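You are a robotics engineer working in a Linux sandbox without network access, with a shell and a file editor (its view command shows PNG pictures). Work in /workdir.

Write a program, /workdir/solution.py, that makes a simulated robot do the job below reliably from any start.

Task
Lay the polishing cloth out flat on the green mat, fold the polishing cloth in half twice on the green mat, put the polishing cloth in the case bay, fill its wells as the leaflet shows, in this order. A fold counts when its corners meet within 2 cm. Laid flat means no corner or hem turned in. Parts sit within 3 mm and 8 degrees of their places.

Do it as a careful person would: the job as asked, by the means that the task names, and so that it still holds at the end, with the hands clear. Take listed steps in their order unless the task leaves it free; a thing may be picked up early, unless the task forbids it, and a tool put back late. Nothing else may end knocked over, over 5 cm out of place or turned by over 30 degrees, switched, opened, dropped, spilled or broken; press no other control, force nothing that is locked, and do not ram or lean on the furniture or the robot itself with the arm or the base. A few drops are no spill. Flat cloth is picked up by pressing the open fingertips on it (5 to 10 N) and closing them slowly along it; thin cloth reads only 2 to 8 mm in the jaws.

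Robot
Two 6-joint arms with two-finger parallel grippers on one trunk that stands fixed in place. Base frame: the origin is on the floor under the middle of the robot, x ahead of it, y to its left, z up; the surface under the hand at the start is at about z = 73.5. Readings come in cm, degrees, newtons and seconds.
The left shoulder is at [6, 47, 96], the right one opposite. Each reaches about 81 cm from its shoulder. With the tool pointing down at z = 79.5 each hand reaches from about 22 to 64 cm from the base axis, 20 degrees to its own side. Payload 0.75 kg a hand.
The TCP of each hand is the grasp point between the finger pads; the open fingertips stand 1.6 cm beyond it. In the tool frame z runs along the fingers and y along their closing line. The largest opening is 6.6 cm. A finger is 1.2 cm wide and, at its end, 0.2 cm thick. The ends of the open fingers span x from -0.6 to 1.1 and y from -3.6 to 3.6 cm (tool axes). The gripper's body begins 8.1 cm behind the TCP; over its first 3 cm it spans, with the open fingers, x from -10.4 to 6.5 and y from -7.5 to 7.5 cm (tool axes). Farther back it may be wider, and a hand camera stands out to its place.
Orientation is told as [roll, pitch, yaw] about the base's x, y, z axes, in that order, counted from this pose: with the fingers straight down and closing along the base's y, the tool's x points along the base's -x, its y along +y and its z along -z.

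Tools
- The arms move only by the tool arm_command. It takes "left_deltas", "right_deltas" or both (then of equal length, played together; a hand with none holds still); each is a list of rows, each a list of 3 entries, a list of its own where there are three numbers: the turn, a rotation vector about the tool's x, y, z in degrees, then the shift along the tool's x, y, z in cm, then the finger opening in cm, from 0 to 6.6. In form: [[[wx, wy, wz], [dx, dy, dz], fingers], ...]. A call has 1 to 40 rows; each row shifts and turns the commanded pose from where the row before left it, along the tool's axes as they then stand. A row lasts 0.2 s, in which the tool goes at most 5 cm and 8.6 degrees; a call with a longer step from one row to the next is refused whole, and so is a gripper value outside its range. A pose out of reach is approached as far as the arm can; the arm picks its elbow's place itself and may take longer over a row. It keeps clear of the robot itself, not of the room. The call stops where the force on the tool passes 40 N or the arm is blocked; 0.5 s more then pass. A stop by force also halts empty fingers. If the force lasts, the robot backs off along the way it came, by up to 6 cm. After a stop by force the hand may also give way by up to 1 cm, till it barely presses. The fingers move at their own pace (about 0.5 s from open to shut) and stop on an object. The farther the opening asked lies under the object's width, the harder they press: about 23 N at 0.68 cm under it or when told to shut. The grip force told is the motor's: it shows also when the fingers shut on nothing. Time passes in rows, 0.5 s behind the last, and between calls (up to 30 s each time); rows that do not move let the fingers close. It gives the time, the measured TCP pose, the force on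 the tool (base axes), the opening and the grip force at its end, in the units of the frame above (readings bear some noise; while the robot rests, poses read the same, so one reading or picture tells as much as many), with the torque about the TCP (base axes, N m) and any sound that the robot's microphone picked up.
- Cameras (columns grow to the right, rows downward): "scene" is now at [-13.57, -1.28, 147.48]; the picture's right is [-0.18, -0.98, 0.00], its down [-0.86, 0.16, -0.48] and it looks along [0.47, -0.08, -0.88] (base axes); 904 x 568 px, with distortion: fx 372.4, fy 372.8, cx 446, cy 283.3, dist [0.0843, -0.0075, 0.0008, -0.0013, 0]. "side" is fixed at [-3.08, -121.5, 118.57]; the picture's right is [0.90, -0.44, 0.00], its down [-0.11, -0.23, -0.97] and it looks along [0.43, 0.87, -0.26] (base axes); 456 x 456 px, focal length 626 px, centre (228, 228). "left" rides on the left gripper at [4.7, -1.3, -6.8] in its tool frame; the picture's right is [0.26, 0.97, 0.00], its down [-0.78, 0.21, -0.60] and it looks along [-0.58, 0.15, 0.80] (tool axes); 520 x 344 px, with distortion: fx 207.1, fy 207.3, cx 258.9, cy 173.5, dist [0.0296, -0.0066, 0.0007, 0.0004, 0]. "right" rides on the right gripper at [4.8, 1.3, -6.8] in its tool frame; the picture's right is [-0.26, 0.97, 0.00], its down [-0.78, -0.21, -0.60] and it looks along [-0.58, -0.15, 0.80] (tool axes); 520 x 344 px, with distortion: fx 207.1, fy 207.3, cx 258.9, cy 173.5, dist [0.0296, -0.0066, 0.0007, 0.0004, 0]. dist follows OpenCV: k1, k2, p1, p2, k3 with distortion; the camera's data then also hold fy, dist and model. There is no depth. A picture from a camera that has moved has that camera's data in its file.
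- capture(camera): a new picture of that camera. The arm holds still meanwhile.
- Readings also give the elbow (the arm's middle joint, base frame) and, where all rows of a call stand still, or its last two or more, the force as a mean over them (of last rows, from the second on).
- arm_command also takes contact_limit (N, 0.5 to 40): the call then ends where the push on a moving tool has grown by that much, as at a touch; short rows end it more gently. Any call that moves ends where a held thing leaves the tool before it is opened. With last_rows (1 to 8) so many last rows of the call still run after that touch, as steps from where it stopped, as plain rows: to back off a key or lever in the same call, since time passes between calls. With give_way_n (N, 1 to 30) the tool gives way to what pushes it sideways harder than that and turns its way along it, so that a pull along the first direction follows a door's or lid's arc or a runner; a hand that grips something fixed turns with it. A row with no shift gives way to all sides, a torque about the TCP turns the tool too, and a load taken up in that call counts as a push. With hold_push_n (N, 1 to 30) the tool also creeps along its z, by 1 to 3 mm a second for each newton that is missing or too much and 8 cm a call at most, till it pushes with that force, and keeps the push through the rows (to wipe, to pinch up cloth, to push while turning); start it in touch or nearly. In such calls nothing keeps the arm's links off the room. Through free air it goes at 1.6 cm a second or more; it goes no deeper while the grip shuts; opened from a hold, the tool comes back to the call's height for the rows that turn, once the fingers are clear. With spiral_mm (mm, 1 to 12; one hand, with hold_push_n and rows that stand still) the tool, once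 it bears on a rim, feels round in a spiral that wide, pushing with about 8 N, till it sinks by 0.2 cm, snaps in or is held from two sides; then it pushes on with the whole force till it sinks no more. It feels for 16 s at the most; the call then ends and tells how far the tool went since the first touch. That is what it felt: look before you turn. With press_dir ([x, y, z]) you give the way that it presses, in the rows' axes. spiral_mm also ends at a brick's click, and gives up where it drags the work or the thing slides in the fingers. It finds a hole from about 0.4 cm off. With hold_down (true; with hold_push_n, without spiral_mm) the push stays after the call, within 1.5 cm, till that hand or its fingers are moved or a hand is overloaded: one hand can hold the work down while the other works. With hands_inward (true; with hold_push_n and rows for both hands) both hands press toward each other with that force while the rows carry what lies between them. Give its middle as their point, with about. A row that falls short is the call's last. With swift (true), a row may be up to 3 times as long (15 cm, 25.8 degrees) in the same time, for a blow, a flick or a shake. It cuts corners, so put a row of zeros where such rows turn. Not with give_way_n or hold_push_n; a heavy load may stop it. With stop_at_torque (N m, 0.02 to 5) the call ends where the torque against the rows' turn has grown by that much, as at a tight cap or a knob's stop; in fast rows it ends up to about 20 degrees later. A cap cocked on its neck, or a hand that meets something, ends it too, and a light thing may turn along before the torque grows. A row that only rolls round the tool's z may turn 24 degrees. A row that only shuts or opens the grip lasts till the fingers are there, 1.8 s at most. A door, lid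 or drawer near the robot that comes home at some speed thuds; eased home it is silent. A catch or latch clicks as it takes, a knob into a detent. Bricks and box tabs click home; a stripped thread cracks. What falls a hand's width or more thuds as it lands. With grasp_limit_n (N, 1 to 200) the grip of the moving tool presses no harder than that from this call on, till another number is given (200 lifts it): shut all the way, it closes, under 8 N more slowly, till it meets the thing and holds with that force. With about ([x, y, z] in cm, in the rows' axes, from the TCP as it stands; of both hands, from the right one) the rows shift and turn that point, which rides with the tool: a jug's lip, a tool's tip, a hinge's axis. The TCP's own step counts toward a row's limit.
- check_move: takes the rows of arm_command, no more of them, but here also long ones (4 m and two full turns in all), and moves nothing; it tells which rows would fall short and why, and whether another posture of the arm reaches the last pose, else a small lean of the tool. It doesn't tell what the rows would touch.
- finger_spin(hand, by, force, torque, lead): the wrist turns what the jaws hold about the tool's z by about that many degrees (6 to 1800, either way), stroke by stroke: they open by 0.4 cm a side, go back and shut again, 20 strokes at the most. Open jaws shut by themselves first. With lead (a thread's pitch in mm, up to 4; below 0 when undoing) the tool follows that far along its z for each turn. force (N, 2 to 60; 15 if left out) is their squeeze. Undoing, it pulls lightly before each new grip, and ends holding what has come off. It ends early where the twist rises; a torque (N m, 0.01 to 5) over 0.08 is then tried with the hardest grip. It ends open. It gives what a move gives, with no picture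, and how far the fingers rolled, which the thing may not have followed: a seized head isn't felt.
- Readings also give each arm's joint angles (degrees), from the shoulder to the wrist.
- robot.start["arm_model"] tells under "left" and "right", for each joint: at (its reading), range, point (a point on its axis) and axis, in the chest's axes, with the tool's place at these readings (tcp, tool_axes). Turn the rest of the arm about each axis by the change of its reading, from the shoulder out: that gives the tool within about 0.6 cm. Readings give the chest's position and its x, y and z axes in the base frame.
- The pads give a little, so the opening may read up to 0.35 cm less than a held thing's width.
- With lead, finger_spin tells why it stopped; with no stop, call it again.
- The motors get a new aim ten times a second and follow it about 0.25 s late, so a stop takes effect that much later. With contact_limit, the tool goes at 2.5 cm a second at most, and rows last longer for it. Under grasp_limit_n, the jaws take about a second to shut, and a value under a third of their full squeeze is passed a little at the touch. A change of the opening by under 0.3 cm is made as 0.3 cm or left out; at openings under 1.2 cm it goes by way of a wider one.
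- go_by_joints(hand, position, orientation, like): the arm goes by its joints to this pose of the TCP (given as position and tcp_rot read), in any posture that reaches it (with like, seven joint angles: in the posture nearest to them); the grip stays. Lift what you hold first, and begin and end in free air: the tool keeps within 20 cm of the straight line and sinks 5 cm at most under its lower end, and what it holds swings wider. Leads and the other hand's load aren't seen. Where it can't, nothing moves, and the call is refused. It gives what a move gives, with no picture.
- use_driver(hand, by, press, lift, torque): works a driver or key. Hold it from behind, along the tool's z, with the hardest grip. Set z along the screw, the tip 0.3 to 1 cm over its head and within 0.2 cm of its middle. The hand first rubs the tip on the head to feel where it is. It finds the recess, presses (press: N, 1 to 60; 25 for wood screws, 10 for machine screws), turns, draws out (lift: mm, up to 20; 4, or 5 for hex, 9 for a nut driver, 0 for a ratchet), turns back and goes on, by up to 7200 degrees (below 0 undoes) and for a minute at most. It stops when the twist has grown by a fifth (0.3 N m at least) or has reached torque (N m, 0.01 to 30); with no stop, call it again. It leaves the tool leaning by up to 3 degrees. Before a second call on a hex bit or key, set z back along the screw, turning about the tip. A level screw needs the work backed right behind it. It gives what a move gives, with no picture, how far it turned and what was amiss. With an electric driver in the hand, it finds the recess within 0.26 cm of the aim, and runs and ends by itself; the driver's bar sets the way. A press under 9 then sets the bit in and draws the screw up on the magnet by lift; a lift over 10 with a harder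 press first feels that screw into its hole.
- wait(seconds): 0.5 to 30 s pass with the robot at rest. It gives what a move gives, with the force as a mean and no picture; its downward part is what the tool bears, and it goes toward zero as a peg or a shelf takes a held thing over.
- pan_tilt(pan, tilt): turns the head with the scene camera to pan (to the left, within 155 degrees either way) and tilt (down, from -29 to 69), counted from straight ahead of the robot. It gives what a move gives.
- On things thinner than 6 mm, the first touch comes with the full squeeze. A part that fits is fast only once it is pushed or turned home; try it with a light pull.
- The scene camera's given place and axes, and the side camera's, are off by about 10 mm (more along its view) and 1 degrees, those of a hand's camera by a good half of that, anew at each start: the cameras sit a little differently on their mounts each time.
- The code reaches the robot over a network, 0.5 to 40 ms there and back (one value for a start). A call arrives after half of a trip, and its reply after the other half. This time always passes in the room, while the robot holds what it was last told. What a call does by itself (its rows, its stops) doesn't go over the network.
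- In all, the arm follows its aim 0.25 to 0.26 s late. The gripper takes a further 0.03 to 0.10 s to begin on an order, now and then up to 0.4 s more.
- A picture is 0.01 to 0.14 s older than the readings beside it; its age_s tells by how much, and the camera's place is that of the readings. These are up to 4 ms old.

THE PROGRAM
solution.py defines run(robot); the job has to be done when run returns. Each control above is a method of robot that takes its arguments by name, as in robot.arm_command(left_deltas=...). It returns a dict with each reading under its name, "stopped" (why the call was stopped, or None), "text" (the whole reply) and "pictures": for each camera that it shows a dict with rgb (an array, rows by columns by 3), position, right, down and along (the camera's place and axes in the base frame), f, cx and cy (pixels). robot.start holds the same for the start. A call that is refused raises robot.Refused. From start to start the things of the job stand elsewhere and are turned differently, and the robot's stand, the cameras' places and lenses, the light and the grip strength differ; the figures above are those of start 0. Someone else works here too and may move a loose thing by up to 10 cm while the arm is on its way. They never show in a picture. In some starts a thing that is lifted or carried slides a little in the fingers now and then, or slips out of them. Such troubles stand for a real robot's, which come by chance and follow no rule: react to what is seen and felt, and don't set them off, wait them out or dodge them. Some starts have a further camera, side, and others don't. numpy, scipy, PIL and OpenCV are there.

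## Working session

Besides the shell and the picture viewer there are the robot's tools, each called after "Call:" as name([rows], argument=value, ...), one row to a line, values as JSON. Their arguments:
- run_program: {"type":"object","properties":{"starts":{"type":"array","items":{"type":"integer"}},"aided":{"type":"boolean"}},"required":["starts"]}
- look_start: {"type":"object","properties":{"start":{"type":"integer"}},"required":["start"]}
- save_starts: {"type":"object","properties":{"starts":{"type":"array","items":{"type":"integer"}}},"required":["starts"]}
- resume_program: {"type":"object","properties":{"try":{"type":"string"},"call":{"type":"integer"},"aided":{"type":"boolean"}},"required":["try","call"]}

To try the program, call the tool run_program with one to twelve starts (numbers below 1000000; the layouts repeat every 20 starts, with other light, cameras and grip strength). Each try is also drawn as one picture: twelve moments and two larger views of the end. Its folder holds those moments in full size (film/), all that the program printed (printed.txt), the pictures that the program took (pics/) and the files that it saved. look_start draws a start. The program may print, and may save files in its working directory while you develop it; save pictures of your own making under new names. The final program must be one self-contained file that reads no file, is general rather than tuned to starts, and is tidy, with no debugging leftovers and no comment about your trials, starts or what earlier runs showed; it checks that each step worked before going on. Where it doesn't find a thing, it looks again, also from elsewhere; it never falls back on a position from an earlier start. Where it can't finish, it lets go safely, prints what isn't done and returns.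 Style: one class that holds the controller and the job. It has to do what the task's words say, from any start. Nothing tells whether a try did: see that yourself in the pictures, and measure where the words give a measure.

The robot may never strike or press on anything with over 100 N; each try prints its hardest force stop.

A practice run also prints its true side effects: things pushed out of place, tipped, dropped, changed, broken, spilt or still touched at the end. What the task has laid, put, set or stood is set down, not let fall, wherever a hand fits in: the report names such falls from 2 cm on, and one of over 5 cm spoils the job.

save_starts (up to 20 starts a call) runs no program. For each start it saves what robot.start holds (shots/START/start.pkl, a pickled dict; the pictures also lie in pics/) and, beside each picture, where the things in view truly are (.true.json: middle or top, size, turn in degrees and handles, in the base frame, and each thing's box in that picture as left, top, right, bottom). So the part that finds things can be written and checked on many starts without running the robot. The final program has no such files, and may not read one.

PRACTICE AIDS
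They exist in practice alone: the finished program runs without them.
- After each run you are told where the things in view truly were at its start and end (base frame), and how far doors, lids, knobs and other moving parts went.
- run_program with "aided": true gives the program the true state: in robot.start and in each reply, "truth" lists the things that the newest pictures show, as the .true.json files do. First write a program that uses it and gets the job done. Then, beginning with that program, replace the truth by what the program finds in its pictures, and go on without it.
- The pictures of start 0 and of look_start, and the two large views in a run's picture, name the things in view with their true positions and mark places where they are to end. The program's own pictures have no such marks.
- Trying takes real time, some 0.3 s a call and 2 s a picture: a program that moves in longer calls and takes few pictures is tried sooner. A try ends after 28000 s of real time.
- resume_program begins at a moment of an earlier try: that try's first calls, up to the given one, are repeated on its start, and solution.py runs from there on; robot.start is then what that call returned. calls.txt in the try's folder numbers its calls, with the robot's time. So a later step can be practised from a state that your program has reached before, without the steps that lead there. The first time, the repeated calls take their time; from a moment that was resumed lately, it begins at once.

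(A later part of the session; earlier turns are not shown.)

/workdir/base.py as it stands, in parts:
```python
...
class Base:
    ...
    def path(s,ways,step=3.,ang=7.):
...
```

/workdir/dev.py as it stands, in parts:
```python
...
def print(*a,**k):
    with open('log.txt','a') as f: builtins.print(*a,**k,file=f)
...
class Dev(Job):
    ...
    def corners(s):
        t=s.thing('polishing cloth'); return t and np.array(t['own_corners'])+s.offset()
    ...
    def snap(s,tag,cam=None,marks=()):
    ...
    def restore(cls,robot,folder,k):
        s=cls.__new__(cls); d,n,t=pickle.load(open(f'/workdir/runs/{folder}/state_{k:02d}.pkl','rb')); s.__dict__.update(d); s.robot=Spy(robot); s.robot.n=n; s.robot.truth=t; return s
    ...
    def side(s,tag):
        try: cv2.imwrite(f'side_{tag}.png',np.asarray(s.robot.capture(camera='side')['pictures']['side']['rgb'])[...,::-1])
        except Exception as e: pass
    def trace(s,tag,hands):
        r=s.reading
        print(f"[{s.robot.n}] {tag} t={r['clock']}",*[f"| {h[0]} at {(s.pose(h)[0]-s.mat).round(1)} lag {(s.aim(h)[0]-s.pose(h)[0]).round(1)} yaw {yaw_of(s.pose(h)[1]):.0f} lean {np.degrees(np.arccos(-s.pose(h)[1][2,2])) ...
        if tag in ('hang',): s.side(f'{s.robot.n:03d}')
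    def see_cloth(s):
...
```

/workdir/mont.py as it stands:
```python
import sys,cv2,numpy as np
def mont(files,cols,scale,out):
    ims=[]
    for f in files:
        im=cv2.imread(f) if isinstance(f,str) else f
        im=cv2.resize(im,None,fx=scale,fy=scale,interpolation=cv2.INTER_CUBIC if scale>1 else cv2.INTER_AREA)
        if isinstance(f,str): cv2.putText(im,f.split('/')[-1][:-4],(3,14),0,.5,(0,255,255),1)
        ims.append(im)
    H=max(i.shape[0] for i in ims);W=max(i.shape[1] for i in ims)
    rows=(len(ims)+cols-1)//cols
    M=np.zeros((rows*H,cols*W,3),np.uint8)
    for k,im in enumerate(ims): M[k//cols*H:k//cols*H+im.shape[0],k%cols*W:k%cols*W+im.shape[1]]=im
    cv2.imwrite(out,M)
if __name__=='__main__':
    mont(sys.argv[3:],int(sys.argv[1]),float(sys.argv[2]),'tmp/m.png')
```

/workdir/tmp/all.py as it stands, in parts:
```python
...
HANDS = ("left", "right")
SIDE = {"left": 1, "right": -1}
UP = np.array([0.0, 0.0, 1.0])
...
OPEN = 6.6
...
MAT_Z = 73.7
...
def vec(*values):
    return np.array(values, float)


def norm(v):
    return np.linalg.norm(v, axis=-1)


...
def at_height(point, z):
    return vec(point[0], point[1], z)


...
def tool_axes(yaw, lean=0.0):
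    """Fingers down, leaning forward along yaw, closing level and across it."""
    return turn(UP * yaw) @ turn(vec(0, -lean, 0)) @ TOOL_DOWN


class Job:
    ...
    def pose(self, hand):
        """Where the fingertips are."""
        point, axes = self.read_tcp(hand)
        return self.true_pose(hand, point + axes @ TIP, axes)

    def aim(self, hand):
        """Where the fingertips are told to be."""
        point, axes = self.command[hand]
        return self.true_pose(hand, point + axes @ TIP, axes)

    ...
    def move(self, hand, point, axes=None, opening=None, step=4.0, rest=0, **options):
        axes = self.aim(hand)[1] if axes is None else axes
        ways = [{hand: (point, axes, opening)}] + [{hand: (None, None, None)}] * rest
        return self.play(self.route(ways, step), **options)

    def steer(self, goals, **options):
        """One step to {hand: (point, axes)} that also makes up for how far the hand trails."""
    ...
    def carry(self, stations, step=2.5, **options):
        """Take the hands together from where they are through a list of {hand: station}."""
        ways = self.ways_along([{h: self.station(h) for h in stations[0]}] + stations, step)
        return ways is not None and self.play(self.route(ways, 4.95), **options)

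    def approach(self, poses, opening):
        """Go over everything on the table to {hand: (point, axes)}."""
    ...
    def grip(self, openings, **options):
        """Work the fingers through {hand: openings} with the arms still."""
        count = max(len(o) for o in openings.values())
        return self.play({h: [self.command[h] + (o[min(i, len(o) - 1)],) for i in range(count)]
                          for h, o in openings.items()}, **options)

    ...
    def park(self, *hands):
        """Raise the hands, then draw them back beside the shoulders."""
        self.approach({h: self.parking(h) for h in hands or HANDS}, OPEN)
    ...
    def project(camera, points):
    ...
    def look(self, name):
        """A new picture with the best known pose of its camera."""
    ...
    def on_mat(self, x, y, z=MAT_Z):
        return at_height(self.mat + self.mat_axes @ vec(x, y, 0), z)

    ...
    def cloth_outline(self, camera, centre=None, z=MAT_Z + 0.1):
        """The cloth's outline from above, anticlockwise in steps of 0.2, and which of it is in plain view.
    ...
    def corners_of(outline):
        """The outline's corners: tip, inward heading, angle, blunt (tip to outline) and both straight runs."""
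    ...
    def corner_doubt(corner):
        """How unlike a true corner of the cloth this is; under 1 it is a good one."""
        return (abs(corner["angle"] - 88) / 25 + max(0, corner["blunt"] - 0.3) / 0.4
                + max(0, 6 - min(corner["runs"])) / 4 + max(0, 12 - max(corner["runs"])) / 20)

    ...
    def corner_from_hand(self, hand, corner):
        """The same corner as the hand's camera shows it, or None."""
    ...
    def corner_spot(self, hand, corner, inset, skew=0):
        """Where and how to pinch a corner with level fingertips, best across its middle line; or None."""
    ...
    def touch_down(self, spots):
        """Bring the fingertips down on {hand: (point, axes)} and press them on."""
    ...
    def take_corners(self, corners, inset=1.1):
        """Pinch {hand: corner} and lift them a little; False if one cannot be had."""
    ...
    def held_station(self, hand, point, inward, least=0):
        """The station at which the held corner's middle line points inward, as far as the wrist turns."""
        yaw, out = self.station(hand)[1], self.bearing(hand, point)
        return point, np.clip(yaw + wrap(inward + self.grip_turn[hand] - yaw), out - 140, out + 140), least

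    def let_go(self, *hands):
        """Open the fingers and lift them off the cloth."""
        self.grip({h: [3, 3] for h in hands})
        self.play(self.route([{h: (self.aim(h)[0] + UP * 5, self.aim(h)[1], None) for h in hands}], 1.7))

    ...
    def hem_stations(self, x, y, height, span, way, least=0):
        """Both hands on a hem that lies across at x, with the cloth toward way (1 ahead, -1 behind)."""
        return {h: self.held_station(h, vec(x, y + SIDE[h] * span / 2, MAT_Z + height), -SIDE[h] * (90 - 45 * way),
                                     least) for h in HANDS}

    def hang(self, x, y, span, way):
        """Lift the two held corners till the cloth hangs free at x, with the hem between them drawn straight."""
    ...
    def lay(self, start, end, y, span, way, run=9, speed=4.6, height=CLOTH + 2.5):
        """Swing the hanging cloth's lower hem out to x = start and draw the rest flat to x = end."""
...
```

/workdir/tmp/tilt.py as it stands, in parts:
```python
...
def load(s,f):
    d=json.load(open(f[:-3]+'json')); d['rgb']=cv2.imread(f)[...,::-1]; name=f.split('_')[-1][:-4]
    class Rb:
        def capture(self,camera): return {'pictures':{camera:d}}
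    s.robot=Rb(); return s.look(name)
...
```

```bash
cd /workdir; cat src/40_cloth_hand.py dev.py solution.py tm.py hm.py
```

```text
    # ----------------------------------------------------- handling the cloth

    def surface(self, point):
        return MAT_Z if np.abs((point - self.mat) @ self.mat_axes)[:2].max() < MAT / 2 else TABLE_Z

    def corner_spot(self, hand, corner, inset, skew=0):
        """Where and how to pinch a corner with level fingertips, best across its middle line; or None."""
        point = corner["tip"] + toward(corner["yaw"]) * inset
        point = at_height(point, self.surface(point))
        out = self.bearing(hand, point)
        options = []
        for change in range(-180, 180, 10):
            yaw = corner["yaw"] + skew + change
            if abs(wrap(yaw - out)) > 130:
                continue
            way = np.sign(np.cos(np.radians(yaw - out)))
            for lean in range(0, 39 if way > 0 else 31, 2):
                if self.reaches(hand, point - UP * 1.2, tool_axes(yaw, lean * way)):
                    options.append((lean / 2 + abs(wrap(change, 180)) + abs(wrap(yaw - out)) / 20, yaw, lean * way))
                    break
        return (point, tool_axes(*min(options)[1:])) if options else None

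    def touch_down(self, spots):
        """Bring the fingertips down on {hand: (point, axes)} and press them on."""
        for height in (3.2, 2.4, 1.8, 1.3, 0.9, 0.6):
            self.steer({h: (point + UP * height, axes) for h, (point, axes) in spots.items()})
        free = {h: self.reading[h + "_ft_force"][2] for h in spots}
        sink = {h: self.pose(h)[0][2] - point[2] + 0.35 for h, (point, _) in spots.items()}
        for _ in range(4):
            self.play(self.route([{h: (self.aim(h)[0] - UP * sink[h], self.aim(h)[1], None) for h in spots}], 0.6))
            sink = {h: 0.3 * (self.reading[h + "_ft_force"][2] - free[h] < 6) for h in spots}
            if not any(sink.values()):
                break

    def holds_cloth(self, hand):
        return self.opening[hand] == 0 and self.reading[hand + "_opening"] > 0.06

    def take_corners(self, corners, inset=1.1):
        """Pinch {hand: corner} and lift them a little; False if one cannot be had."""
        corners = dict(corners)
        for more, skew in ((0, 0), (0.3, 0), (0.5, 40), (0.8, -40)):
            spots = {h: self.corner_spot(h, corners[h], inset + more, skew) for h in corners if not self.holds_cloth(h)}
            if None in spots.values():
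                return False
            self.approach({h: (point + UP * 4.5, axes) for h, (point, axes) in spots.items()}, OPEN)
            for h in spots:
                corners[h] = self.corner_from_hand(h, corners[h])
                spots[h] = corners[h] and self.corner_spot(h, corners[h], inset + more, skew)
                if spots[h] is None:
                    return False
                self.grip_turn[h] = yaw_of(spots[h][1]) - corners[h]["yaw"]
            self.approach({h: (point + UP * 4, axes) for h, (point, axes) in spots.items()}, 4.6 + 2 * more)
            self.touch_down(spots)
            self.grip({h: [0, 0] for h in spots})
            self.play(self.route([{h: (point + UP * 2, axes, 0) for h, (point, axes) in spots.items()}], 0.8))
            self.grip({h: [0] for h in spots})
            self.trace("pinch", spots)
            if all(self.holds_cloth(h) for h in corners):
                return True
        return False

    def held_station(self, hand, point, inward, least=0):
        """The station at which the held corner's middle line points inward, as far as the wrist turns."""
        yaw, out = self.station(hand)[1], self.bearing(hand, point)
        return point, np.clip(yaw + wrap(inward + self.grip_turn[hand] - yaw), out - 140, out + 140), least

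    def let_go(self, *hands):
        """Open the fingers and lift them off the cloth."""
        self.grip({h: [3, 3] for h in hands})
        self.play(self.route([{h: (self.aim(h)[0] + UP * 5, self.aim(h)[1], None) for h in hands}], 1.7))

    def drag_corner(self, hand, corner, goal):
        """Draw the cloth along the table by one corner."""
        if not self.take_corners({hand: corner}):
            return False
        start = self.aim(hand)[0]
        back = heading(start - goal)
        self.carry([{hand: self.held_station(hand, at_height(goal + toward(back) * gap, z), back)}
                    for gap, z in ((6, MAT_Z + 3), (2.5, MAT_Z + 0.8), (0, MAT_Z + 0.3))])
        self.trace("dragged", [hand])
        self.let_go(hand)
        return True

    def hem_stations(self, x, y, height, span, way, least=0):
        """Both hands on a hem that lies across at x, with the cloth toward way (1 ahead, -1 behind)."""
        return {h: self.held_station(h, vec(x, y + SIDE[h] * span / 2, MAT_Z + height), -SIDE[h] * (90 - 45 * way),
                                     least) for h in HANDS}

    def hang(self, x, y, span, way):
        """Lift the two held corners till the cloth hangs free at x, with the hem between them drawn straight."""
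        now = {h: self.station(h) for h in HANDS}
        gap = np.clip(norm(now["left"][0] - now["right"][0]), 20, span - 1)
        self.carry([{h: (point + UP * 4, yaw, lean) for h, (point, yaw, lean) in now.items()},
                    self.hem_stations(x, y, CLOTH - 7, gap, way, 25)], 3.5)
        self.carry([self.hem_stations(x, y, CLOTH + 3, span, way, 25)], 1.4)
        self.trace("hang", HANDS)
        return all(self.holds_cloth(h) for h in HANDS)

    def lay(self, start, end, y, span, way, run=9, speed=4.6, height=CLOTH + 2.5):
        """Swing the hanging cloth's lower hem out to x = start and draw the rest flat to x = end."""
        while self.ways_along([self.hem_stations(start, y, height, span, way)] * 2) is None:
            start -= 0.5 * way
        lean = max(25, *(lean_of(axes) for _, axes, _ in
                         self.ways_along([self.hem_stations(start, y, height, span, way)] * 2)[0].values()))
        self.carry([self.hem_stations(start - way * run, y, height, span, way, lean)], 1)
        stations = [self.hem_stations(start + (end - start) * part, y, z, span, way, lean * (1 - part))
                    for part, z in ((0, height), (0.8, 6), (0.93, 1.5), (1, 0.3))]
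        while len(stations) > 2 and self.ways_along(stations) is None:
            stations.pop()
        self.carry(stations, speed)
        self.trace("laid", HANDS)
        self.let_go(*HANDS)

    def trace(self, tag, hands):
        pass
import glob,sys,time,pickle
_src=''.join(open(f).read() for f in sorted(glob.glob('/workdir/src/[0-9]*.py')))
exec(compile(_src,'/workdir/tmp/all.py','exec'))
try: open('/workdir/tmp/all.py','w').write(_src)
except OSError: pass
np.set_printoptions(precision=2,suppress=True,linewidth=200)
def rpy(R): return Rotation.from_matrix(R@TOOL_DOWN).as_euler('xyz',degrees=True)
import builtins
def print(*a,**k):
    with open('log.txt','a') as f: builtins.print(*a,**k,file=f)
class Spy:
    """Robot wrapper that keeps the truth and prints stops."""
    def __init__(s,robot):
        s.r=robot; s.start=robot.start; s.Refused=robot.Refused; s.truth=robot.start.get('truth'); s.n=0; s.clock=0
    def __getattr__(s,name):
        def call(**kw):
            r=getattr(s.r,name)(**kw); s.n+=1; s.clock=r.get('clock',s.clock)
            if name=='capture' and 'truth' in r: s.truth=r['truth']
            if r.get('stopped'): print(f'  [{s.n}] STOP',r['stopped'][:160])
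            for k in r:
                if 'short' in k or 'sound' in k or 'heard' in k or 'note' in k: print(f'  [{s.n}]',k,':',str(r[k])[:200])
            return r
        return call
class Dev(Job):
    def __init__(s,robot):
        super().__init__(Spy(robot)); s.k=0
    def thing(s,name):
        for t in s.robot.truth or []:
            if t['name']==name: return t
    def show(s,h,tag=''):
        r=s.reading; p,R=s.pose(h); a,B=s.aim(h)
        print(f"[{s.robot.n}] {tag} t={r['clock']} {h} aim {a} {rpy(B).round()} off {p-a} F {r[h+'_ft_force']} op {r[h+'_opening']} gf {r[h+'_grip_force']}")
    def offset(s):
        t=s.thing('green mat'); return s.mat-np.array(t['top']) if t else np.zeros(3)
    def corners(s):
        t=s.thing('polishing cloth'); return t and np.array(t['own_corners'])+s.offset()
    def topview(s,cam,x0=-26,x1=24,y0=-44,y1=46,res=0.125,z=73.8):
        X=np.stack(np.meshgrid(np.arange(x1,x0,-res)+s.mat[0],np.arange(y1,y0,-res)+s.mat[1],[z],indexing='ij'),-1)[:,:,0]
        im=np.clip(s.sample(cam['rgb'],s.project(cam,X)),0,255).astype(np.uint8)[...,::-1].copy()
        return im,lambda p:(int((s.mat[1]+y1-p[1])/res),int((s.mat[0]+x1-p[0])/res))
    def snap(s,tag,cam=None,marks=()):
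        cam=cam or s.look('scene'); im,px=s.topview(cam); c=s.corners(); t=s.thing('polishing cloth')
        if c is not None:
            for i,p in enumerate(c): cv2.circle(im,px(p),2,(255,0,0),-1); cv2.putText(im,str(i),px(p),0,.5,(255,255,255))
            print(f'[{s.robot.n}] SNAP {s.k} {tag} t={s.robot.clock}',(c-s.mat).round(1).tolist(),'top',t['top_z'],'open',t['lies_open'])
        for p,d in marks: cv2.circle(im,px(p),5,(0,255,255) if d<1.2 else (0,0,255),1)
        cv2.putText(im,f'{s.k} {tag}',(3,16),0,.6,(0,255,255),2); cv2.imwrite(f'top_{s.k:02d}.png',im)
        pickle.dump((tag,dict(cam,rgb=np.clip(cam['rgb'],0,255).astype(np.uint8)),s.mat,s.mat_axes,c,t),open(f'snap_{s.k:02d}.pkl','wb')); s.k+=1
        pickle.dump(({k:v for k,v in s.__dict__.items() if k!='robot'},s.robot.n,s.robot.truth),open(f'state_{s.k-1:02d}.pkl','wb'))
        return cam
    @classmethod
    def restore(cls,robot,folder,k):
        s=cls.__new__(cls); d,n,t=pickle.load(open(f'/workdir/runs/{folder}/state_{k:02d}.pkl','rb')); s.__dict__.update(d); s.robot=Spy(robot); s.robot.n=n; s.robot.truth=t; return s
    def setup(s):
        s.park(); assert s.calibrate_head()
        for h in HANDS: assert s.calibrate_arm(h); print(h,s.mount[h][0]-s.told_mount[h][0],[e for _,e in s.arm_errors[h]])
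        print('mat',s.mat,rotvec(s.mat_axes),'offset',s.offset(),'head',s.head_error,s.gains)
    def side(s,tag):
        try: cv2.imwrite(f'side_{tag}.png',np.asarray(s.robot.capture(camera='side')['pictures']['side']['rgb'])[...,::-1])
        except Exception as e: pass
    def trace(s,tag,hands):
        r=s.reading
        print(f"[{s.robot.n}] {tag} t={r['clock']}",*[f"| {h[0]} at {(s.pose(h)[0]-s.mat).round(1)} lag {(s.aim(h)[0]-s.pose(h)[0]).round(1)} yaw {yaw_of(s.pose(h)[1]):.0f} lean {np.degrees(np.arccos(-s.pose(h)[1][2,2])):.0f} F {r[h+'_ft_force']} op {r[h+'_opening']} gf {r[h+'_grip_force']}" for h in hands])
        if tag in ('hang',): s.side(f'{s.robot.n:03d}')
    def see_cloth(s):
        s.park(); cam=s.look('scene'); look=s.look; park=s.park
        s.look=lambda n:cam; s.park=lambda:None
        try: r=super().see_cloth()
        finally: del s.look, s.park
        s.snap('see',cam,[(k['tip'],s.corner_doubt(k)) for k in r[1]] if r else ())
        if r: print('    area %.0f'%r[2],*[f"| {(k['tip']-s.mat)[:2].round(1)} y{k['yaw']:.0f} a{k['angle']:.0f} b{k['blunt']:.1f} r{k['runs'][0]:.0f},{k['runs'][1]:.0f} d{s.corner_doubt(k):.1f}" for k in r[1][:4]])
        return r
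import sys; sys.path.insert(0,'/workdir')
from dev import *
from dev import print
def near(cs,p): return min(cs,key=lambda k:norm((k['tip']-p)[:2]))
def run(robot):
    s=Dev.restore(robot,'013_start0',3)
    y=np.clip(3,s.mat[1]-1.5,s.mat[1]+1.5)
    o,cs,A=s.see_cloth()
    for start,run_,speed,span,ht in ((16,9,4.6,28.3,32.5),(16,13.5,4.6,28.8,32.5),(19,0.1,2,28.8,33),(13,9,4.6,28.8,32.5),(16,9,4.6,29.3,31),(16,9,4.6,28.8,34)):
        print('TRY',start,run_,speed,span,ht)
        if not s.take_corners({'right':near(cs,s.on_mat(-15,-15)),'left':near(cs,s.on_mat(-15,15))}): return
        if not s.hang(s.mat[0]+min(start-run_,7),y,span,1): return
        s.lay(s.mat[0]+start,s.mat[0]-14.5,y,span,1,run_,speed,ht)
        o,cs,A=s.see_cloth()
# python3 tm.py cols scale run[:k,k..] ... -> top views cropped round the mat
import sys,glob,cv2
from mont import mont
ims=[]
for a in sys.argv[3:]:
    r,*k=a.split(':'); f=sorted(glob.glob(f'runs/{r}/top_*.png'))
    if k: f=[f[int(i)] for i in k[0].split(',') if -len(f)<=int(i)<len(f)]
    for x in f:
        im=cv2.imread(x)[15:385,90:560].copy(); cv2.putText(im,r.split('start')[1]+' '+x[-6:-4],(3,16),0,.6,(0,255,255),2); ims.append(im)
mont(ims,int(sys.argv[1]),float(sys.argv[2]),'tmp/m.png')
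# python3 hm.py cols run_folder[:first[:last]] ... -> crops of hand pictures (turned upright) and top views
import sys,glob,cv2
from mont import mont
ims=[]
for a in sys.argv[2:]:
    r,*k=a.split(':'); lo=int(k[0]) if k and k[0] else 0; hi=int(k[1]) if len(k)>1 else None
    f=sorted(glob.glob(f'runs/{r}/pics/*_left.png')+glob.glob(f'runs/{r}/pics/*_right.png'))
    for x in f[lo:hi]:
        im=cv2.imread(x)[60:270,125:395][::-1,::-1].copy(); cv2.putText(im,r[-2:]+' '+x.split('/')[-1][:-4],(3,14),0,.45,(0,255,255)); ims.append(im)
mont(ims,int(sys.argv[1]),1,'tmp/h.png')
```

View /workdir/start0/pics/000_scene.png

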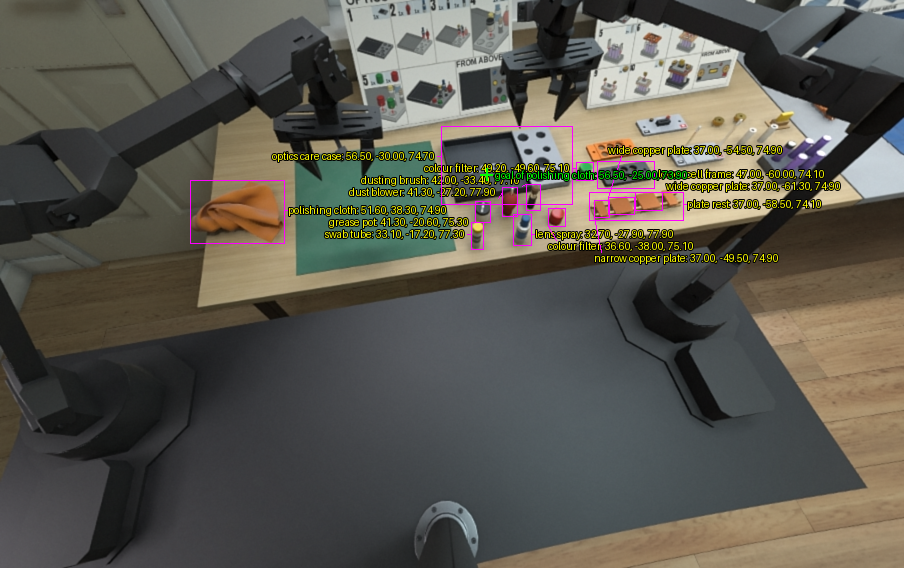

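```bash
cd /workdir; ls shots/0 shots/0/pics; python3 -c "
import json,glob
f=sorted(glob.glob('shots/0/**/*scene*.true.json',recursive=True))
d=json.load(open(f[0]))
for t in (d if isinstance(d,list) else d.get('things',d)): print(t)
"; ls runs; ls runs/014_start0; cat runs/014_start0/log.txt | cut -c1-260 | tail -30
```

```text
shots/0:
pics
start.pkl

shots/0/pics:
000_left.json
000_left.png
000_left.true.json
000_right.json
000_right.png
000_right.true.json
000_scene.json
000_scene.png
000_scene.true.json
000_side.json
000_side.png
000_side.true.json
{'name': 'polishing cloth', 'centre': [51.6, 38.3, 74.9], 'corners': [[42.5, 30.1, 73.6], [57.3, 29.7, 73.9], [62.6, 35.6, 73.6], [50.4, 48.1, 72.9]], 'top_z': 78.7, 'own_corners': [[55.9, 45.3, 72.0], [48.5, 39.7, 73.6], [42.5, 30.1, 73.6], [62.6, 35.6, 73.6]], 'lies_open': 0.27, 'box': [190, 180, 284, 243]}
{'name': 'green mat', 'top': [51.0, 6.0, 73.7], 'size': [37.0, 37.0], 'yaw': -90.0}
{'name': 'case bay', 'top': [56.5, -25.0, 73.9], 'size': [19.2, 19.2], 'yaw': -90.0}
{'name': 'lens spray', 'centre': [32.7, -27.9, 77.9], 'size': [2.8, 2.8, 8.8], 'yaw': 76.0, 'tilt': 0, 'foot_top_z': [73.5, 82.3], 'box': [513, 214, 531, 245]}
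{'name': 'dust blower', 'centre': [41.3, -27.2, 77.9], 'size': [3.8, 3.6, 8.8], 'yaw': -83.0, 'tilt': 0, 'foot_top_z': [73.5, 82.3], 'box': [502, 187, 517, 216]}
{'name': 'swab tube', 'centre': [33.1, -17.2, 77.3], 'size': [2.3, 2.3, 7.6], 'yaw': -169.0, 'tilt': 0, 'foot_top_z': [73.5, 81.1], 'box': [471, 222, 483, 249]}
{'name': 'dusting brush', 'centre': [42.0, -33.4, 77.1], 'size': [2.0, 1.9, 7.2], 'yaw': -109.0, 'tilt': 0, 'foot_top_z': [73.5, 80.7], 'box': [526, 184, 540, 210]}
{'name': 'grease pot', 'centre': [41.3, -20.6, 75.3], 'size': [3.7, 3.7, 3.6], 'yaw': 159.0, 'tilt': 0, 'foot_top_z': [73.5, 77.1], 'box': [475, 201, 490, 222]}
{'name': 'colour filter', 'centre': [36.6, -38.0, 75.1], 'size': [3.2, 3.2, 3.2], 'yaw': -121.0, 'tilt': 0, 'foot_top_z': [73.5, 76.7], 'box': [548, 208, 565, 226]}
{'name': 'colour filter', 'centre': [49.2, -49.6, 75.1], 'size': [3.2, 3.2, 3.2], 'yaw': 172.0, 'tilt': 0, 'foot_top_z': [73.5, 76.7], 'box': [576, 162, 593, 180]}
{'name': 'optics care case', 'centre': [56.5, -30.0, 74.7], 'size': [30.0, 20.0, 2.4], 'yaw': -90.0, 'tilt': 0, 'foot_top_z': [73.5, 75.9], 'box': [441, 126, 572, 204]}
{'name': 'narrow copper plate', 'centre': [37.0, -49.5, 74.9], 'size': [2.1, 4.6, 0.4], 'yaw': -90.0, 'tilt': 0, 'foot_top_z': [74.7, 75.1], 'box': [594, 200, 609, 217]}
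{'name': 'wide copper plate', 'centre': [37.0, -54.5, 74.9], 'size': [4.5, 4.6, 0.4], 'yaw': -90.0, 'tilt': 0, 'foot_top_z': [74.7, 75.1], 'box': [608, 197, 634, 214]}
{'name': 'plate rest', 'centre': [37.0, -58.5, 74.1], 'size': [4.4, 21.6, 1.2], 'yaw': 0.0, 'tilt': 0, 'foot_top_z': [73.5, 74.7], 'box': [589, 192, 683, 220]}
{'name': 'wide copper plate', 'centre': [37.0, -61.3, 74.9], 'size': [4.5, 4.6, 0.4], 'yaw': -90.0, 'tilt': 0, 'foot_top_z': [74.7, 75.1], 'box': [635, 192, 662, 210]}
{'name': 'lower cell frame', 'centre': [47.0, -60.0, 74.1], 'size': [12.4, 5.6, 1.2], 'yaw': -90.0, 'tilt': 0, 'foot_top_z': [73.5, 74.7], 'box': [597, 161, 654, 188]}
002_start0
003_start0
004_start0
005_start1
005_start16
005_start19
005_start2
005_start5
005_start7
006_start16
006_start29
007_start0
007_start1
007_start2
007_start7
008_start0
008_start1
008_start7
009_start0
010_start0
011_start0
011_start6
011_start8
012_start0
013_start0
013_start2
013_start7
014_start0
calls.txt
film
film.png
log.txt
pics
printed.txt
side_099.png
side_122.png
side_145.png
side_168.png
side_191.png
side_214.png
snap_04.pkl
snap_05.pkl
snap_06.pkl
snap_07.pkl
snap_08.pkl
snap_09.pkl
snap_10.pkl
solution.py
state_04.pkl
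state_05.pkl
state_06.pkl
state_07.pkl
state_08.pkl
state_09.pkl
state_10.pkl
top_04.png
top_05.png
top_06.png
top_07.png
top_08.png
top_09.png
top_10.png
TRY 16 13.5 4.6 28.8 32.5
[120] pinch t=167.6 | r at [-14.9 -14.8   1.1] lag [0.2 0.1 0.9] yaw 43 lean 1 F [5.4, 9.1, -5.3] op 0.14 gf 23.0 | l at [-14.3  11.8   1.5] lag [ 0.1 -0.1  0.5] yaw -45 lean 1 F [4.5, -4.1, -6.5] op 0.18 gf 22.9
[122] hang t=172.2 | l at [ 2.2 12.5 31.8] lag [0.3 0.4 1.2] yaw -45 lean 24 F [-4.5, -0.1, -5.8] op 0.18 gf 23.4 | r at [  2.3 -15.2  31.8] lag [ 0.2 -0.6  1.2] yaw 45 lean 30 F [15.9, 14.3, 5.4] op 0.14 gf 23.2
[125] laid t=176.9 | l at [-14.   12.1   1. ] lag [-0.5  0.7 -0.7] yaw -45 lean 2 F [3.0, -1.7, 2.3] op 0.16 gf 23.0 | r at [-14.3 -15.4   0.8] lag [-0.3 -0.4 -0.5] yaw 46 lean 1 F [-1.0, 0.4, 3.6] op 0.16 gf 23.2
[129] SNAP 6 see t=182.5 [[-14.6, 12.6, 0.1], [-13.5, -14.4, 0.1], [15.1, -15.7, 0.6], [13.5, 14.0, 0.2]] top 75.5 open 0.96
    area 840 | [ 15.6 -15.8] y138 a86 b0.2 r32,31 d0.1 | [13.8 14.1] y-133 a92 b0.3 r30,32 d0.2 | [-13.7  12.8] y-47 a79 b0.1 r1,8 d1.9 | [-13.2 -14.7] y32 a130 b0.0 r4,23 d2.1
TRY 19 0.1 2 28.8 33
[143] pinch t=200.3 | r at [-12.8 -13.4   1.1] lag [0.1 0.  0.9] yaw 25 lean 1 F [7.4, 9.1, -6.3] op 0.22 gf 22.8 | l at [-13.6  11.1   1.4] lag [0.4 0.1 0.6] yaw -45 lean 1 F [0.6, -1.5, -5.7] op 0.21 gf 23.1
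[145] hang t=205.0 | l at [ 6.3 11.4 31.3] lag [0.7 1.6 1.7] yaw -46 lean 25 F [2.6, -3.9, -4.3] op 0.21 gf 23.1 | r at [  6.4 -14.2  31.8] lag [ 0.7 -1.6  1.2] yaw 46 lean 38 F [17.0, 16.9, 5.5] op 0.22 gf 23.4
[148] laid t=214.0 | l at [-14.7  10.8   1.1] lag [ 0.2  2.1 -0.8] yaw -46 lean 3 F [-0.6, -7.3, 1.8] op 0.21 gf 22.3 | r at [-14.9 -14.2   1.1] lag [ 0.4 -1.6 -0.8] yaw 46 lean 2 F [-4.5, 1.0, 1.6] op 0.22 gf 23.0
[152] SNAP 7 see t=219.6 [[-15.9, 10.7, 0.1], [-15.2, -15.0, 0.1], [10.4, -15.9, 0.1], [11.5, 11.9, 0.1]] top 76.6 open 0.86
    area 760 | [11.7 12.1] y-134 a92 b0.3 r28,30 d0.3 | [-15.2  10.8] y-47 a104 b0.2 r20,28 d0.6 | [-15.8 -16.5] y59 a77 b0.6 r6,14 d1.3 | [ 14.1 -14.6] y149 a80 b0.6 r7,4 d1.8
TRY 13 9 4.6 28.8 32.5
[166] pinch t=237.4 | r at [-16.1 -15.3   1.2] lag [ 0.3 -0.1  0.8] yaw 63 lean 1 F [6.2, 9.8, -4.9] op 0.18 gf 23.2 | l at [-15.2   9.4   1.3] lag [ 0.2 -0.2  0.7] yaw -41 lean 1 F [1.2, -1.4, -6.7] op 0.22 gf 15.8
[168] hang t=242.2 | l at [ 3.3 11.7 31.4] lag [0.7 1.2 1.6] yaw -46 lean 24 F [-1.2, -3.6, -5.7] op 0.22 gf 16.0 | r at [  3.3 -14.4  31.2] lag [ 0.7 -1.4  1.8] yaw 46 lean 31 F [0.3, 3.5, -5.3] op 0.18 gf 23.1
[171] laid t=246.7 | l at [-14.2  11.3   1.1] lag [-0.3  1.6 -0.8] yaw -46 lean 3 F [1.5, -6.8, 1.0] op 0.22 gf 15.3 | r at [-14.6 -14.5   1.1] lag [ 0.1 -1.3 -0.8] yaw 46 lean 2 F [-0.5, 3.5, 2.4] op 0.18 gf 22.9
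[175] SNAP 8 see t=252.3 [[-16.9, 10.6, 0.1], [-14.0, -14.2, 0.1], [12.7, -15.6, 0.6], [11.2, 13.5, 0.1]] top 76.6 open 0.87
    area 768 | [-16.3  11. ] y-35 a85 b0.1 r6,30 d0.1 | [11.4 13.8] y-129 a91 b0.5 r30,31 d0.5 | [-14.  -15.6] y63 a91 b0.4 r6,7 d0.7 | [ 13.1 -15.9] y119 a76 b0.5 r9,7 d1.0
TRY 16 9 4.6 29.3 31
[189] pinch t=266.1 | r at [-14.7 -14.5   0.8] lag [0.4 0.4 1.2] yaw 62 lean 2 F [1.0, 3.0, -5.9] op 0.75 gf 17.8 | l at [-15.7  10.    1.1] lag [ 0.3 -0.4  0.9] yaw -33 lean 1 F [-1.0, 0.9, -5.7] op 0.21 gf 22.8
[191] hang t=271.0 | l at [ 6.4 11.9 31.3] lag [0.6 1.3 1.7] yaw -46 lean 25 F [8.7, -7.8, 0.0] op 0.21 gf 23.0 | r at [  6.2 -14.3  31.4] lag [ 0.8 -1.7  1.6] yaw 46 lean 37 F [7.4, 10.9, 0.6] op 0.78 gf 18.2
[194] laid t=276.0 | l at [-14.3  11.4   1.1] lag [-0.2  1.7 -0.8] yaw -46 lean 3 F [1.5, -6.8, 2.1] op 0.21 gf 23.4 | r at [-14.7 -14.7   0.9] lag [ 0.2 -1.3 -0.6] yaw 46 lean 1 F [-2.2, 2.5, 2.5] op 0.82 gf 19.5
[198] SNAP 9 see t=281.6 [[-16.8, 10.3, 0.2], [-14.2, -15.6, 0.1], [13.5, -15.3, 0.6], [11.7, 14.0, 0.1]] top 76.5 open 0.88
    area 772 | [-13.5 -16.3] y64 a90 b0.3 r11,8 d0.1 | [ 13.6 -15.3] y121 a94 b0.2 r6,15 d0.2 | [11.9 14.2] y-129 a91 b0.4 r30,31 d0.3 | [-16.3  10.7] y-32 a78 b0.3 r8,31 d0.4
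TRY 16 9 4.6 28.8 34
[212] pinch t=295.2 | r at [-14.3 -15.5   0.8] lag [0.3 0.4 1.2] yaw 55 lean 2 F [1.1, 0.4, -4.8] op 0.14 gf 22.7 | l at [-15.6   9.8   1.1] lag [ 0.3 -0.4  0.9] yaw -28 lean 1 F [-0.4, 0.5, -5.2] op 0.21 gf 23.1
[214] hang t=300.1 | l at [ 6.6 12.  31.2] lag [0.4 0.9 1.8] yaw -45 lean 25 F [-0.6, -2.2, -5.7] op 0.21 gf 22.9 | r at [  6.5 -14.4  31.4] lag [ 0.6 -1.4  1.6] yaw 46 lean 37 F [15.9, 16.0, 5.4] op 0.14 gf 22.9
[217] laid t=305.0 | l at [-14.1  12.    0.9] lag [-0.4  0.9 -0.6] yaw -45 lean 2 F [1.2, -1.7, 1.4] op 0.19 gf 22.4 | r at [-14.5 -15.2   0.6] lag [-0.  -0.6 -0.3] yaw 46 lean 1 F [-2.3, -1.6, 2.9] op 0.14 gf 23.2
[221] SNAP 10 see t=310.6 [[-15.7, 11.4, 0.1], [-15.3, -16.2, 0.7], [11.3, -16.3, 0.4], [10.7, 12.4, 0.1]] top 76.6 open 0.83
    area 736 | [-14.6 -16.4] y52 a89 b0.2 r25,15 d0.0 | [10.9 12.7] y-131 a91 b0.4 r30,30 d0.4 | [ 11.4 -16.4] y103 a87 b0.4 r5,6 d0.9 | [-15.   11.8] y-43 a65 b0.1 r1,7 d2.5
```

```bash
cd /workdir; cat > solution.py <<'E'
import sys; sys.path.insert(0,'/workdir')
from dev import *
from dev import print
def near(cs,p): return min(cs,key=lambda k:norm((k['tip']-p)[:2]))
def gap(s): return norm(s.pose('left')[0]-s.pose('right')[0])
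def taut(s,x,y,z,span,way,least=25):
    log=[]
    while span<33:
        s.carry([s.hem_stations(x,y,z,span,way,least)],1)
        log.append((span,round(gap(s),2),round(s.reading['right_ft_force'][1]-s.reading['left_ft_force'][1],1)))
        if span-gap(s)>2.0: break
        span+=0.7
    print('  taut',log)
    return gap(s)
def run(robot):
    s=Dev.restore(robot,'013_start0',3)
    y=np.clip(3,s.mat[1]-1.5,s.mat[1]+1.5)
    o,cs,A=s.see_cloth()
    if not s.take_corners({'right':near(cs,s.on_mat(-15,-15)),'left':near(cs,s.on_mat(-15,15))}): return
    if not s.hang(s.mat[0]+3,y,25,1): return
    span=taut(s,s.mat[0]+3,y,33,25.7,1)-0.2
    s.lay(s.mat[0]+15,s.mat[0]-15.5,y,span,1,12,4.6,32.5)
    o,cs,A=s.see_cloth()
    far={'right':near(cs,s.on_mat(15,-15))['tip'],'left':near(cs,s.on_mat(15,15))['tip']}
    if not s.take_corners({'right':near(cs,s.on_mat(-15,-15)),'left':near(cs,s.on_mat(-15,15))}): return
    st={h:s.pose(h)[0] for h in HANDS}
    y=(st['left'][1]+st['right'][1])/2; x=(st['left'][0]+st['right'][0])/2
    span=gap(s); print('span',span)
    D=far['left'][0]-(s.mat[0]+1)
    s.carry([s.hem_stations(x-3,y,5,span-0.3,1,10),s.hem_stations(x-D+1,y,7,span-0.3,1,20)],2)
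    s.trace('drag',HANDS)
    cam=s.snap('dragged')
    o=s.cloth_outline(cam); cs=s.corners_of(o)
    print(*[f"| {(k['tip']-s.mat)[:2].round(1)} y{k['yaw']:.0f} a{k['angle']:.0f} d{s.corner_doubt(k):.1f}" for k in cs])
    c=s.corners(); far={h:min(c,key=lambda p:norm(p-(far[h]-vec(D,0,0)))) for h in HANDS}
    xf=(far['left'][0]+far['right'][0])/2
    s.carry([s.hem_stations(xf-17,y,13.5,span-0.3,0,15),s.hem_stations(xf-13,y,13.5,span-0.3,0,15)],2)
    s.side('mid'); s.snap('mid')
    goal={h:at_height(far[h]+vec(-0.8,-SIDE[h]*0.8,0),MAT_Z+0.6) for h in HANDS}
    s.carry([{h:s.held_station(h,goal[h]+vec(-dx,0,dz),-SIDE[h]*110) for h in HANDS} for dx,dz in ((4,6),(0,2))],1.5)
    s.trace('over',HANDS); s.look('left'); s.look('right'); s.side('over')
    for i in range(3): s.steer({h:(goal[h]+UP*(2-i)*0.4,s.aim(h)[1]) for h in HANDS})
    s.trace('down',HANDS); s.look('left'); s.look('right')
    s.let_go(*HANDS); s.look('left'); s.look('right')
    s.see_cloth()
E
```

```text
(no output)
```

Call:
resume_program(try="013_start0", call=81, aided=true)

```text
start 0: the program ran to its end; ended at 198 s after 70 calls; force stops 0; side effects: none; picture: runs/015_start0/film.png
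truly, at the start (base frame, cm): polishing cloth middle [51.6, 38.3, 74.9], its own corners [[55.9, 45.3, 72.0], [48.5, 39.7, 73.6], [42.5, 30.1, 73.6], [62.6, 35.6, 73.6]], 27% lying open; green mat top [51.0, 6.0, 73.7], turned -90.0 degrees; case bay top [56.5, -25.0, 73.9], turned -90.0 degrees; lens spray middle [32.7, -27.9, 77.9], turned 76.0 degrees; dust blower middle [41.3, -27.2, 77.9], turned -83.0 degrees; swab tube middle [33.1, -17.2, 77.3], turned -169.0 degrees; dusting brush middle [42.0, -33.4, 77.1], turned -109.0 degrees; grease pot middle [41.3, -20.6, 75.3], turned 159.0 degrees; colour filter middle [36.6, -38.0, 75.1], turned -121.0 degrees; colour filter middle [49.2, -49.6, 75.1], turned 172.0 degrees; optics care case middle [56.5, -30.0, 74.7], turned -90.0 degrees; narrow copper plate middle [37.0, -49.5, 74.9], turned -90.0 degrees; wide copper plate middle [37.0, -54.5, 74.9], turned -90.0 degrees; plate rest middle [37.0, -58.5, 74.1], turned 0.0 degrees; wide copper plate middle [37.0, -61.3, 74.9], turned -90.0 degrees; lower cell frame middle [47.0, -60.0, 74.1], turned -90.0 degrees
truly, at the end (base frame, cm): polishing cloth middle [45.9, 6.4, 74.0], its own corners [[51.7, 21.8, 75.1], [53.1, -5.7, 76.1], [52.6, -8.2, 74.2], [50.1, 21.4, 74.0]], 52% lying open; green mat top [51.0, 6.0, 73.7], turned -90.0 degrees; case bay top [56.5, -25.0, 73.9], turned -90.0 degrees; lens spray middle [32.7, -27.9, 77.9], turned 76.0 degrees; dust blower middle [41.3, -27.2, 77.9], turned -83.0 degrees; swab tube middle [33.1, -17.2, 77.3], turned -169.0 degrees; dusting brush middle [42.0, -33.4, 77.1], turned -109.0 degrees; grease pot middle [41.3, -20.6, 75.3], turned 159.0 degrees; colour filter middle [36.6, -38.0, 75.1], turned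 -121.0 degrees; colour filter middle [49.2, -49.6, 75.1], turned 172.0 degrees; narrow copper plate middle [37.0, -49.5, 74.9], turned -90.0 degrees; wide copper plate middle [37.0, -54.5, 74.9], turned -90.0 degrees; plate rest middle [37.0, -58.5, 74.1], turned 0.0 degrees; wide copper plate middle [37.0, -61.3, 74.9], turned -90.0 degrees; narrow copper plate middle [37.0, -66.7, 74.9], turned -90.0 degrees; lower cell frame middle [47.0, -60.0, 74.1], turned -90.0 degrees
```

```bash
cd /workdir; cut -c1-250 runs/015_start0/log.txt; python3 tm.py 4 0.8 015_start0:1,2,3,4; python3 hm.py 4 015_start0:-6; ls runs/015_start0
```

```text
[83] SNAP 4 see t=124.3 [[-14.5, 13.1, 0.8], [-15.0, -15.6, 0.9], [11.1, -15.5, 0.1], [13.5, 12.5, 0.1]] top 75.8 open 0.92
    area 822 | [-13.8  12.7] y-47 a95 b0.1 r29,31 d0.3 | [-14.2 -15.9] y45 a95 b0.2 r30,29 d0.3 | [14.5 13.1] y-137 a86 b0.4 r31,32 d0.3 | [ 14.5 -16.3] y143 a105 b0.6 r6,6 d1.9
[97] pinch t=142.3 | r at [-14.  -15.1   1.2] lag [0.1 0.1 0.8] yaw 46 lean 1 F [6.5, 7.6, -4.9] op 0.19 gf 4.6 | l at [-13.2  11.7   1.5] lag [-0.  -0.1  0.5] yaw -43 lean 0 F [6.2, -5.6, -6.0] op 0.21 gf 23.0
[99] hang t=146.9 | l at [ 2.6 10.9 32.9] lag [0.5 0.1 0.1] yaw -46 lean 25 F [-13.3, 7.9, -7.5] op 0.21 gf 23.5 | r at [  3.1 -13.6  31.7] lag [-0.1 -0.3  1.3] yaw 45 lean 33 F [16.3, 13.9, 5.9] op 0.19 gf 4.1
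  taut [(25.7, np.float64(25.36), -12.3), (26.4, np.float64(25.75), 17.0), (27.099999999999998, np.float64(26.34), 16.2), (27.799999999999997, np.float64(26.92), 25.4), (28.499999999999996, np.float64(27.88), -2.1), (29.199999999999996, np.float64(28
[113] laid t=159.9 | l at [-14.8  13.    0.9] lag [-0.7  0.5 -0.6] yaw -45 lean 2 F [1.7, -1.5, 2.3] op 0.21 gf 23.7 | r at [-14.9 -16.1   0.8] lag [-0.7 -0.3 -0.5] yaw 45 lean 1 F [0.8, 1.0, 3.1] op 0.22 gf 4.6
[117] SNAP 5 see t=165.6 [[-16.9, 13.1, 1.1], [-16.0, -15.3, 0.3], [13.7, -15.1, 0.5], [11.4, 14.6, 0.5]] top 75.2 open 0.96
    area 843 | [ 14.1 -15. ] y137 a88 b0.2 r32,32 d0.0 | [12.1 14.8] y-133 a87 b0.4 r32,32 d0.4 | [-15.6 -15.9] y46 a85 b0.5 r32,32 d0.6 | [-15.9  13.7] y-55 a70 b0.4 r32,4 d1.4
[131] pinch t=179.0 | r at [-15.3 -14.9   1.2] lag [0.1 0.1 0.8] yaw 45 lean 1 F [4.9, 8.4, -5.2] op 0.18 gf 22.6 | l at [-15.4  12.    1.5] lag [ 0.1 -0.1  0.5] yaw -47 lean 0 F [4.2, -3.3, -5.5] op 0.19 gf 23.2
span 26.869506868319963
[132] drag t=181.1 | l at [-25.2  11.6   7.1] lag [-0.3  0.1 -0.1] yaw -45 lean 20 F [5.0, -7.4, -4.1] op 0.19 gf 23.7 | r at [-25.2 -14.5   6.7] lag [-0.3 -0.1  0.3] yaw 45 lean 20 F [5.4, 9.3, -3.8] op 0.18 gf 22.4
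[133] SNAP 6 dragged t=181.1 [[-25.9, 12.9, 6.8], [-25.0, -15.4, 6.6], [2.4, -13.9, 0.5], [-1.1, 15.6, 0.6]] top 82.3 open 0.86
| [-26.3 -16.9] y104 a116 d3.0 | [-24.4 -13.7] y100 a90 d1.9 | [-16.1 -16.4] y73 a121 d1.7 | [ -8.4 -15. ] y118 a139 d2.4 | [  3.  -14.2] y138 a82 d0.9 | [-0.6 15. ] y-114 a61 d1.7 | [-8.4 14.9] y-112 a123 d1.8 | [-22.5  11.7] y-26 a126 d1.8 | [-28.1
[136] SNAP 7 mid t=183.6 [[-12.7, 12.8, 13.4], [-12.5, -15.2, 13.2], [2.4, -13.9, 0.6], [-1.1, 15.6, 0.5]] top 88.7 open 0.52
[137] over t=186.9 | l at [-2.2 14.5  2.8] lag [ 0.3  0.3 -0.2] yaw -110 lean 1 F [-11.7, 5.1, 2.3] op 0.19 gf 23.2 | r at [  1.5 -12.8   2.8] lag [ 0.2 -0.3 -0.1] yaw 110 lean 10 F [-10.3, -7.6, 2.1] op 0.13 gf 22.7
[143] down t=189.3 | l at [-1.4 14.8  0.8] lag [-0.3  0.6 -0.5] yaw -110 lean 1 F [3.2, -1.9, 2.7] op 0.18 gf 23.1 | r at [  1.4 -13.2   0.5] lag [ 0.2 -0.3 -0. ] yaw 111 lean 9 F [-15.5, -12.1, 2.2] op 0.13 gf 23.2
[151] SNAP 8 see t=197.9 [[0.7, 15.8, 1.4], [2.1, -11.7, 2.4], [1.6, -14.2, 0.5], [-0.9, 15.4, 0.3]] top 76.1 open 0.52
    area 456 | [ 1.4 16.3] y-124 a84 b0.3 r12,30 d0.2 | [-13.6  14.3] y-43 a94 b0.4 r12,17 d0.4 | [-10.4 -15.5] y53 a87 b0.5 r15,32 d0.4 | [  4.8 -11.2] y153 a117 b0.2 r29,4 d1.6
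calls.txt
film
film.png
log.txt
pics
printed.txt
side_099.png
side_mid.png
side_over.png
snap_04.pkl
snap_05.pkl
snap_06.pkl
snap_07.pkl
snap_08.pkl
solution.py
state_04.pkl
state_05.pkl
state_06.pkl
state_07.pkl
state_08.pkl
top_04.png
top_05.png
top_06.png
top_07.png
top_08.png
```

View /workdir/tmp/m.png

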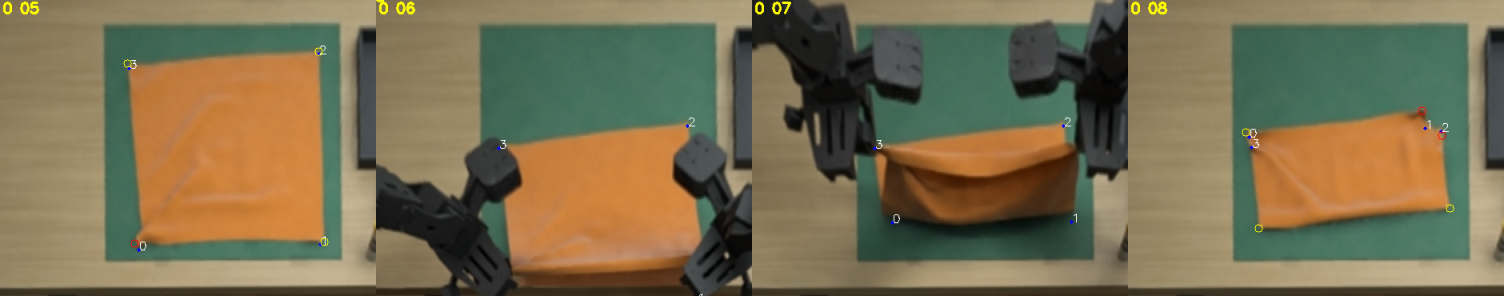

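View /workdir/tmp/h.png

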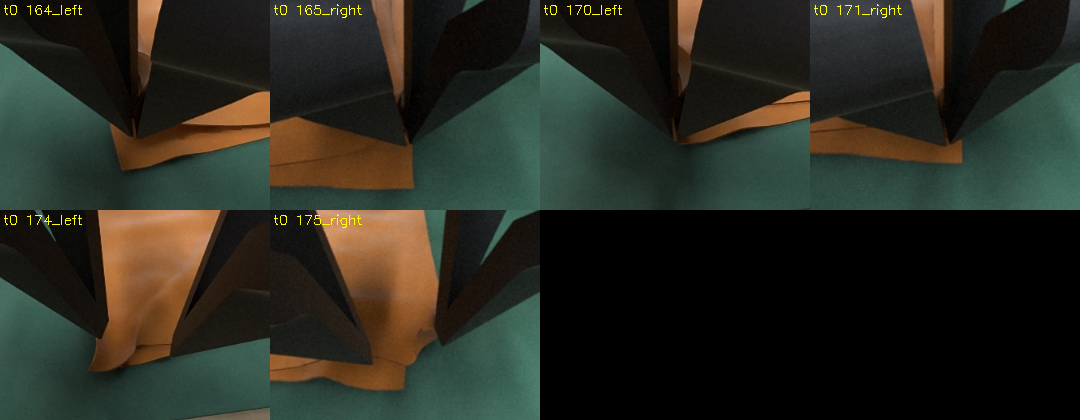

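```bash
cd /workdir; cat >> dev.py <<'E'
    def shot(s,h,tag,centre=None,half=55,zoom=3):
        """Upright close-up from a hand's camera, saved as cu_NN.png."""
        cam=s.look(h); c=s.project(cam,s.pose(h)[0] if centre is None else centre)
        im=cv2.getRectSubPix(np.clip(255*(cam['rgb']/255)**0.7,0,255).astype(np.uint8),(2*half,2*half),tuple(np.clip(c,0,519).astype(float)))[::-1,::-1,::-1]
        im=cv2.resize(im,(250,250),interpolation=cv2.INTER_CUBIC); cv2.putText(im,tag,(3,14),0,.45,(0,255,255))
        cv2.imwrite(f'cu_{len(glob.glob("cu_*.png")):02d}.png',im)
    def look_away(s):
        s.park(); s.robot.pan_tilt(pan=150,tilt=-20)
def variant():
    import os
    n=len(glob.glob('/workdir/tmp/var_*')); open(f'/workdir/tmp/var_{n}','w').close(); return n
def near(cs,p): return min(cs,key=lambda k:norm((k['tip']-p)[:2]))
E
cat > cm.py <<'E'
# python3 cm.py cols run... -> close-ups
import sys,glob,cv2
from mont import mont
ims=[cv2.imread(x) for r in sys.argv[2:] for x in sorted(glob.glob(f'runs/{r}/cu_*.png'))]
mont(ims,int(sys.argv[1]),1,'tmp/c.png')
E
cat > solution.py <<'E'
import sys; sys.path.insert(0,'/workdir')
from dev import *
from dev import print
def run(robot):
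    s=Dev.restore(robot,'015_start0',5)
    o,cs,A=s.see_cloth()
    h='right'; k=near(cs,s.on_mat(-15,-15))
    p,R=s.corner_spot(h,k,1.1)
    s.approach({h:(p+UP*4.5,R)},OPEN); k=s.corner_from_hand(h,k); p,R=s.corner_spot(h,k,1.1)
    s.approach({h:(p+UP*4,R)},4.6); s.touch_down({h:(p,R)}); s.shot(h,'down')
    v=p+vec(1,11,2.5); s.approach({'left':(v,tool_axes(-95,48))},OPEN)
    for o_ in (2.2,1.3,0):
        s.grip({h:[o_,o_]}); s.shot(h,f'close {o_}'); s.shot('left',f'close {o_}',p+UP,32)
    s.move(h,p+UP*2,R,0,0.8,rest=2); s.trace('up',[h]); s.shot('left','up 2',p+UP*2,32); print(s.corners()-s.pose(h)[0])
    s.move(h,p+UP*5,R,0,0.8,rest=2); s.trace('up',[h]); s.shot('left','up 5',p+UP*4,32); print(s.corners()-s.pose(h)[0])
    s.move(h,p+UP*1,R,0,0.8,rest=2)
    s.grip({h:[1.3,1.3]}); s.shot(h,'open 1.3'); s.shot('left','open 1.3',p+UP,32)
    s.grip({h:[4,4]}); s.shot(h,'open 4'); s.shot('left','open 4',p+UP,32);print(s.corners()-s.pose(h)[0])
    s.robot.wait(seconds=20); s.shot(h,'20 s'); print(s.corners()-s.pose(h)[0])
    s.look_away()
E
```

```text
(no output)
```

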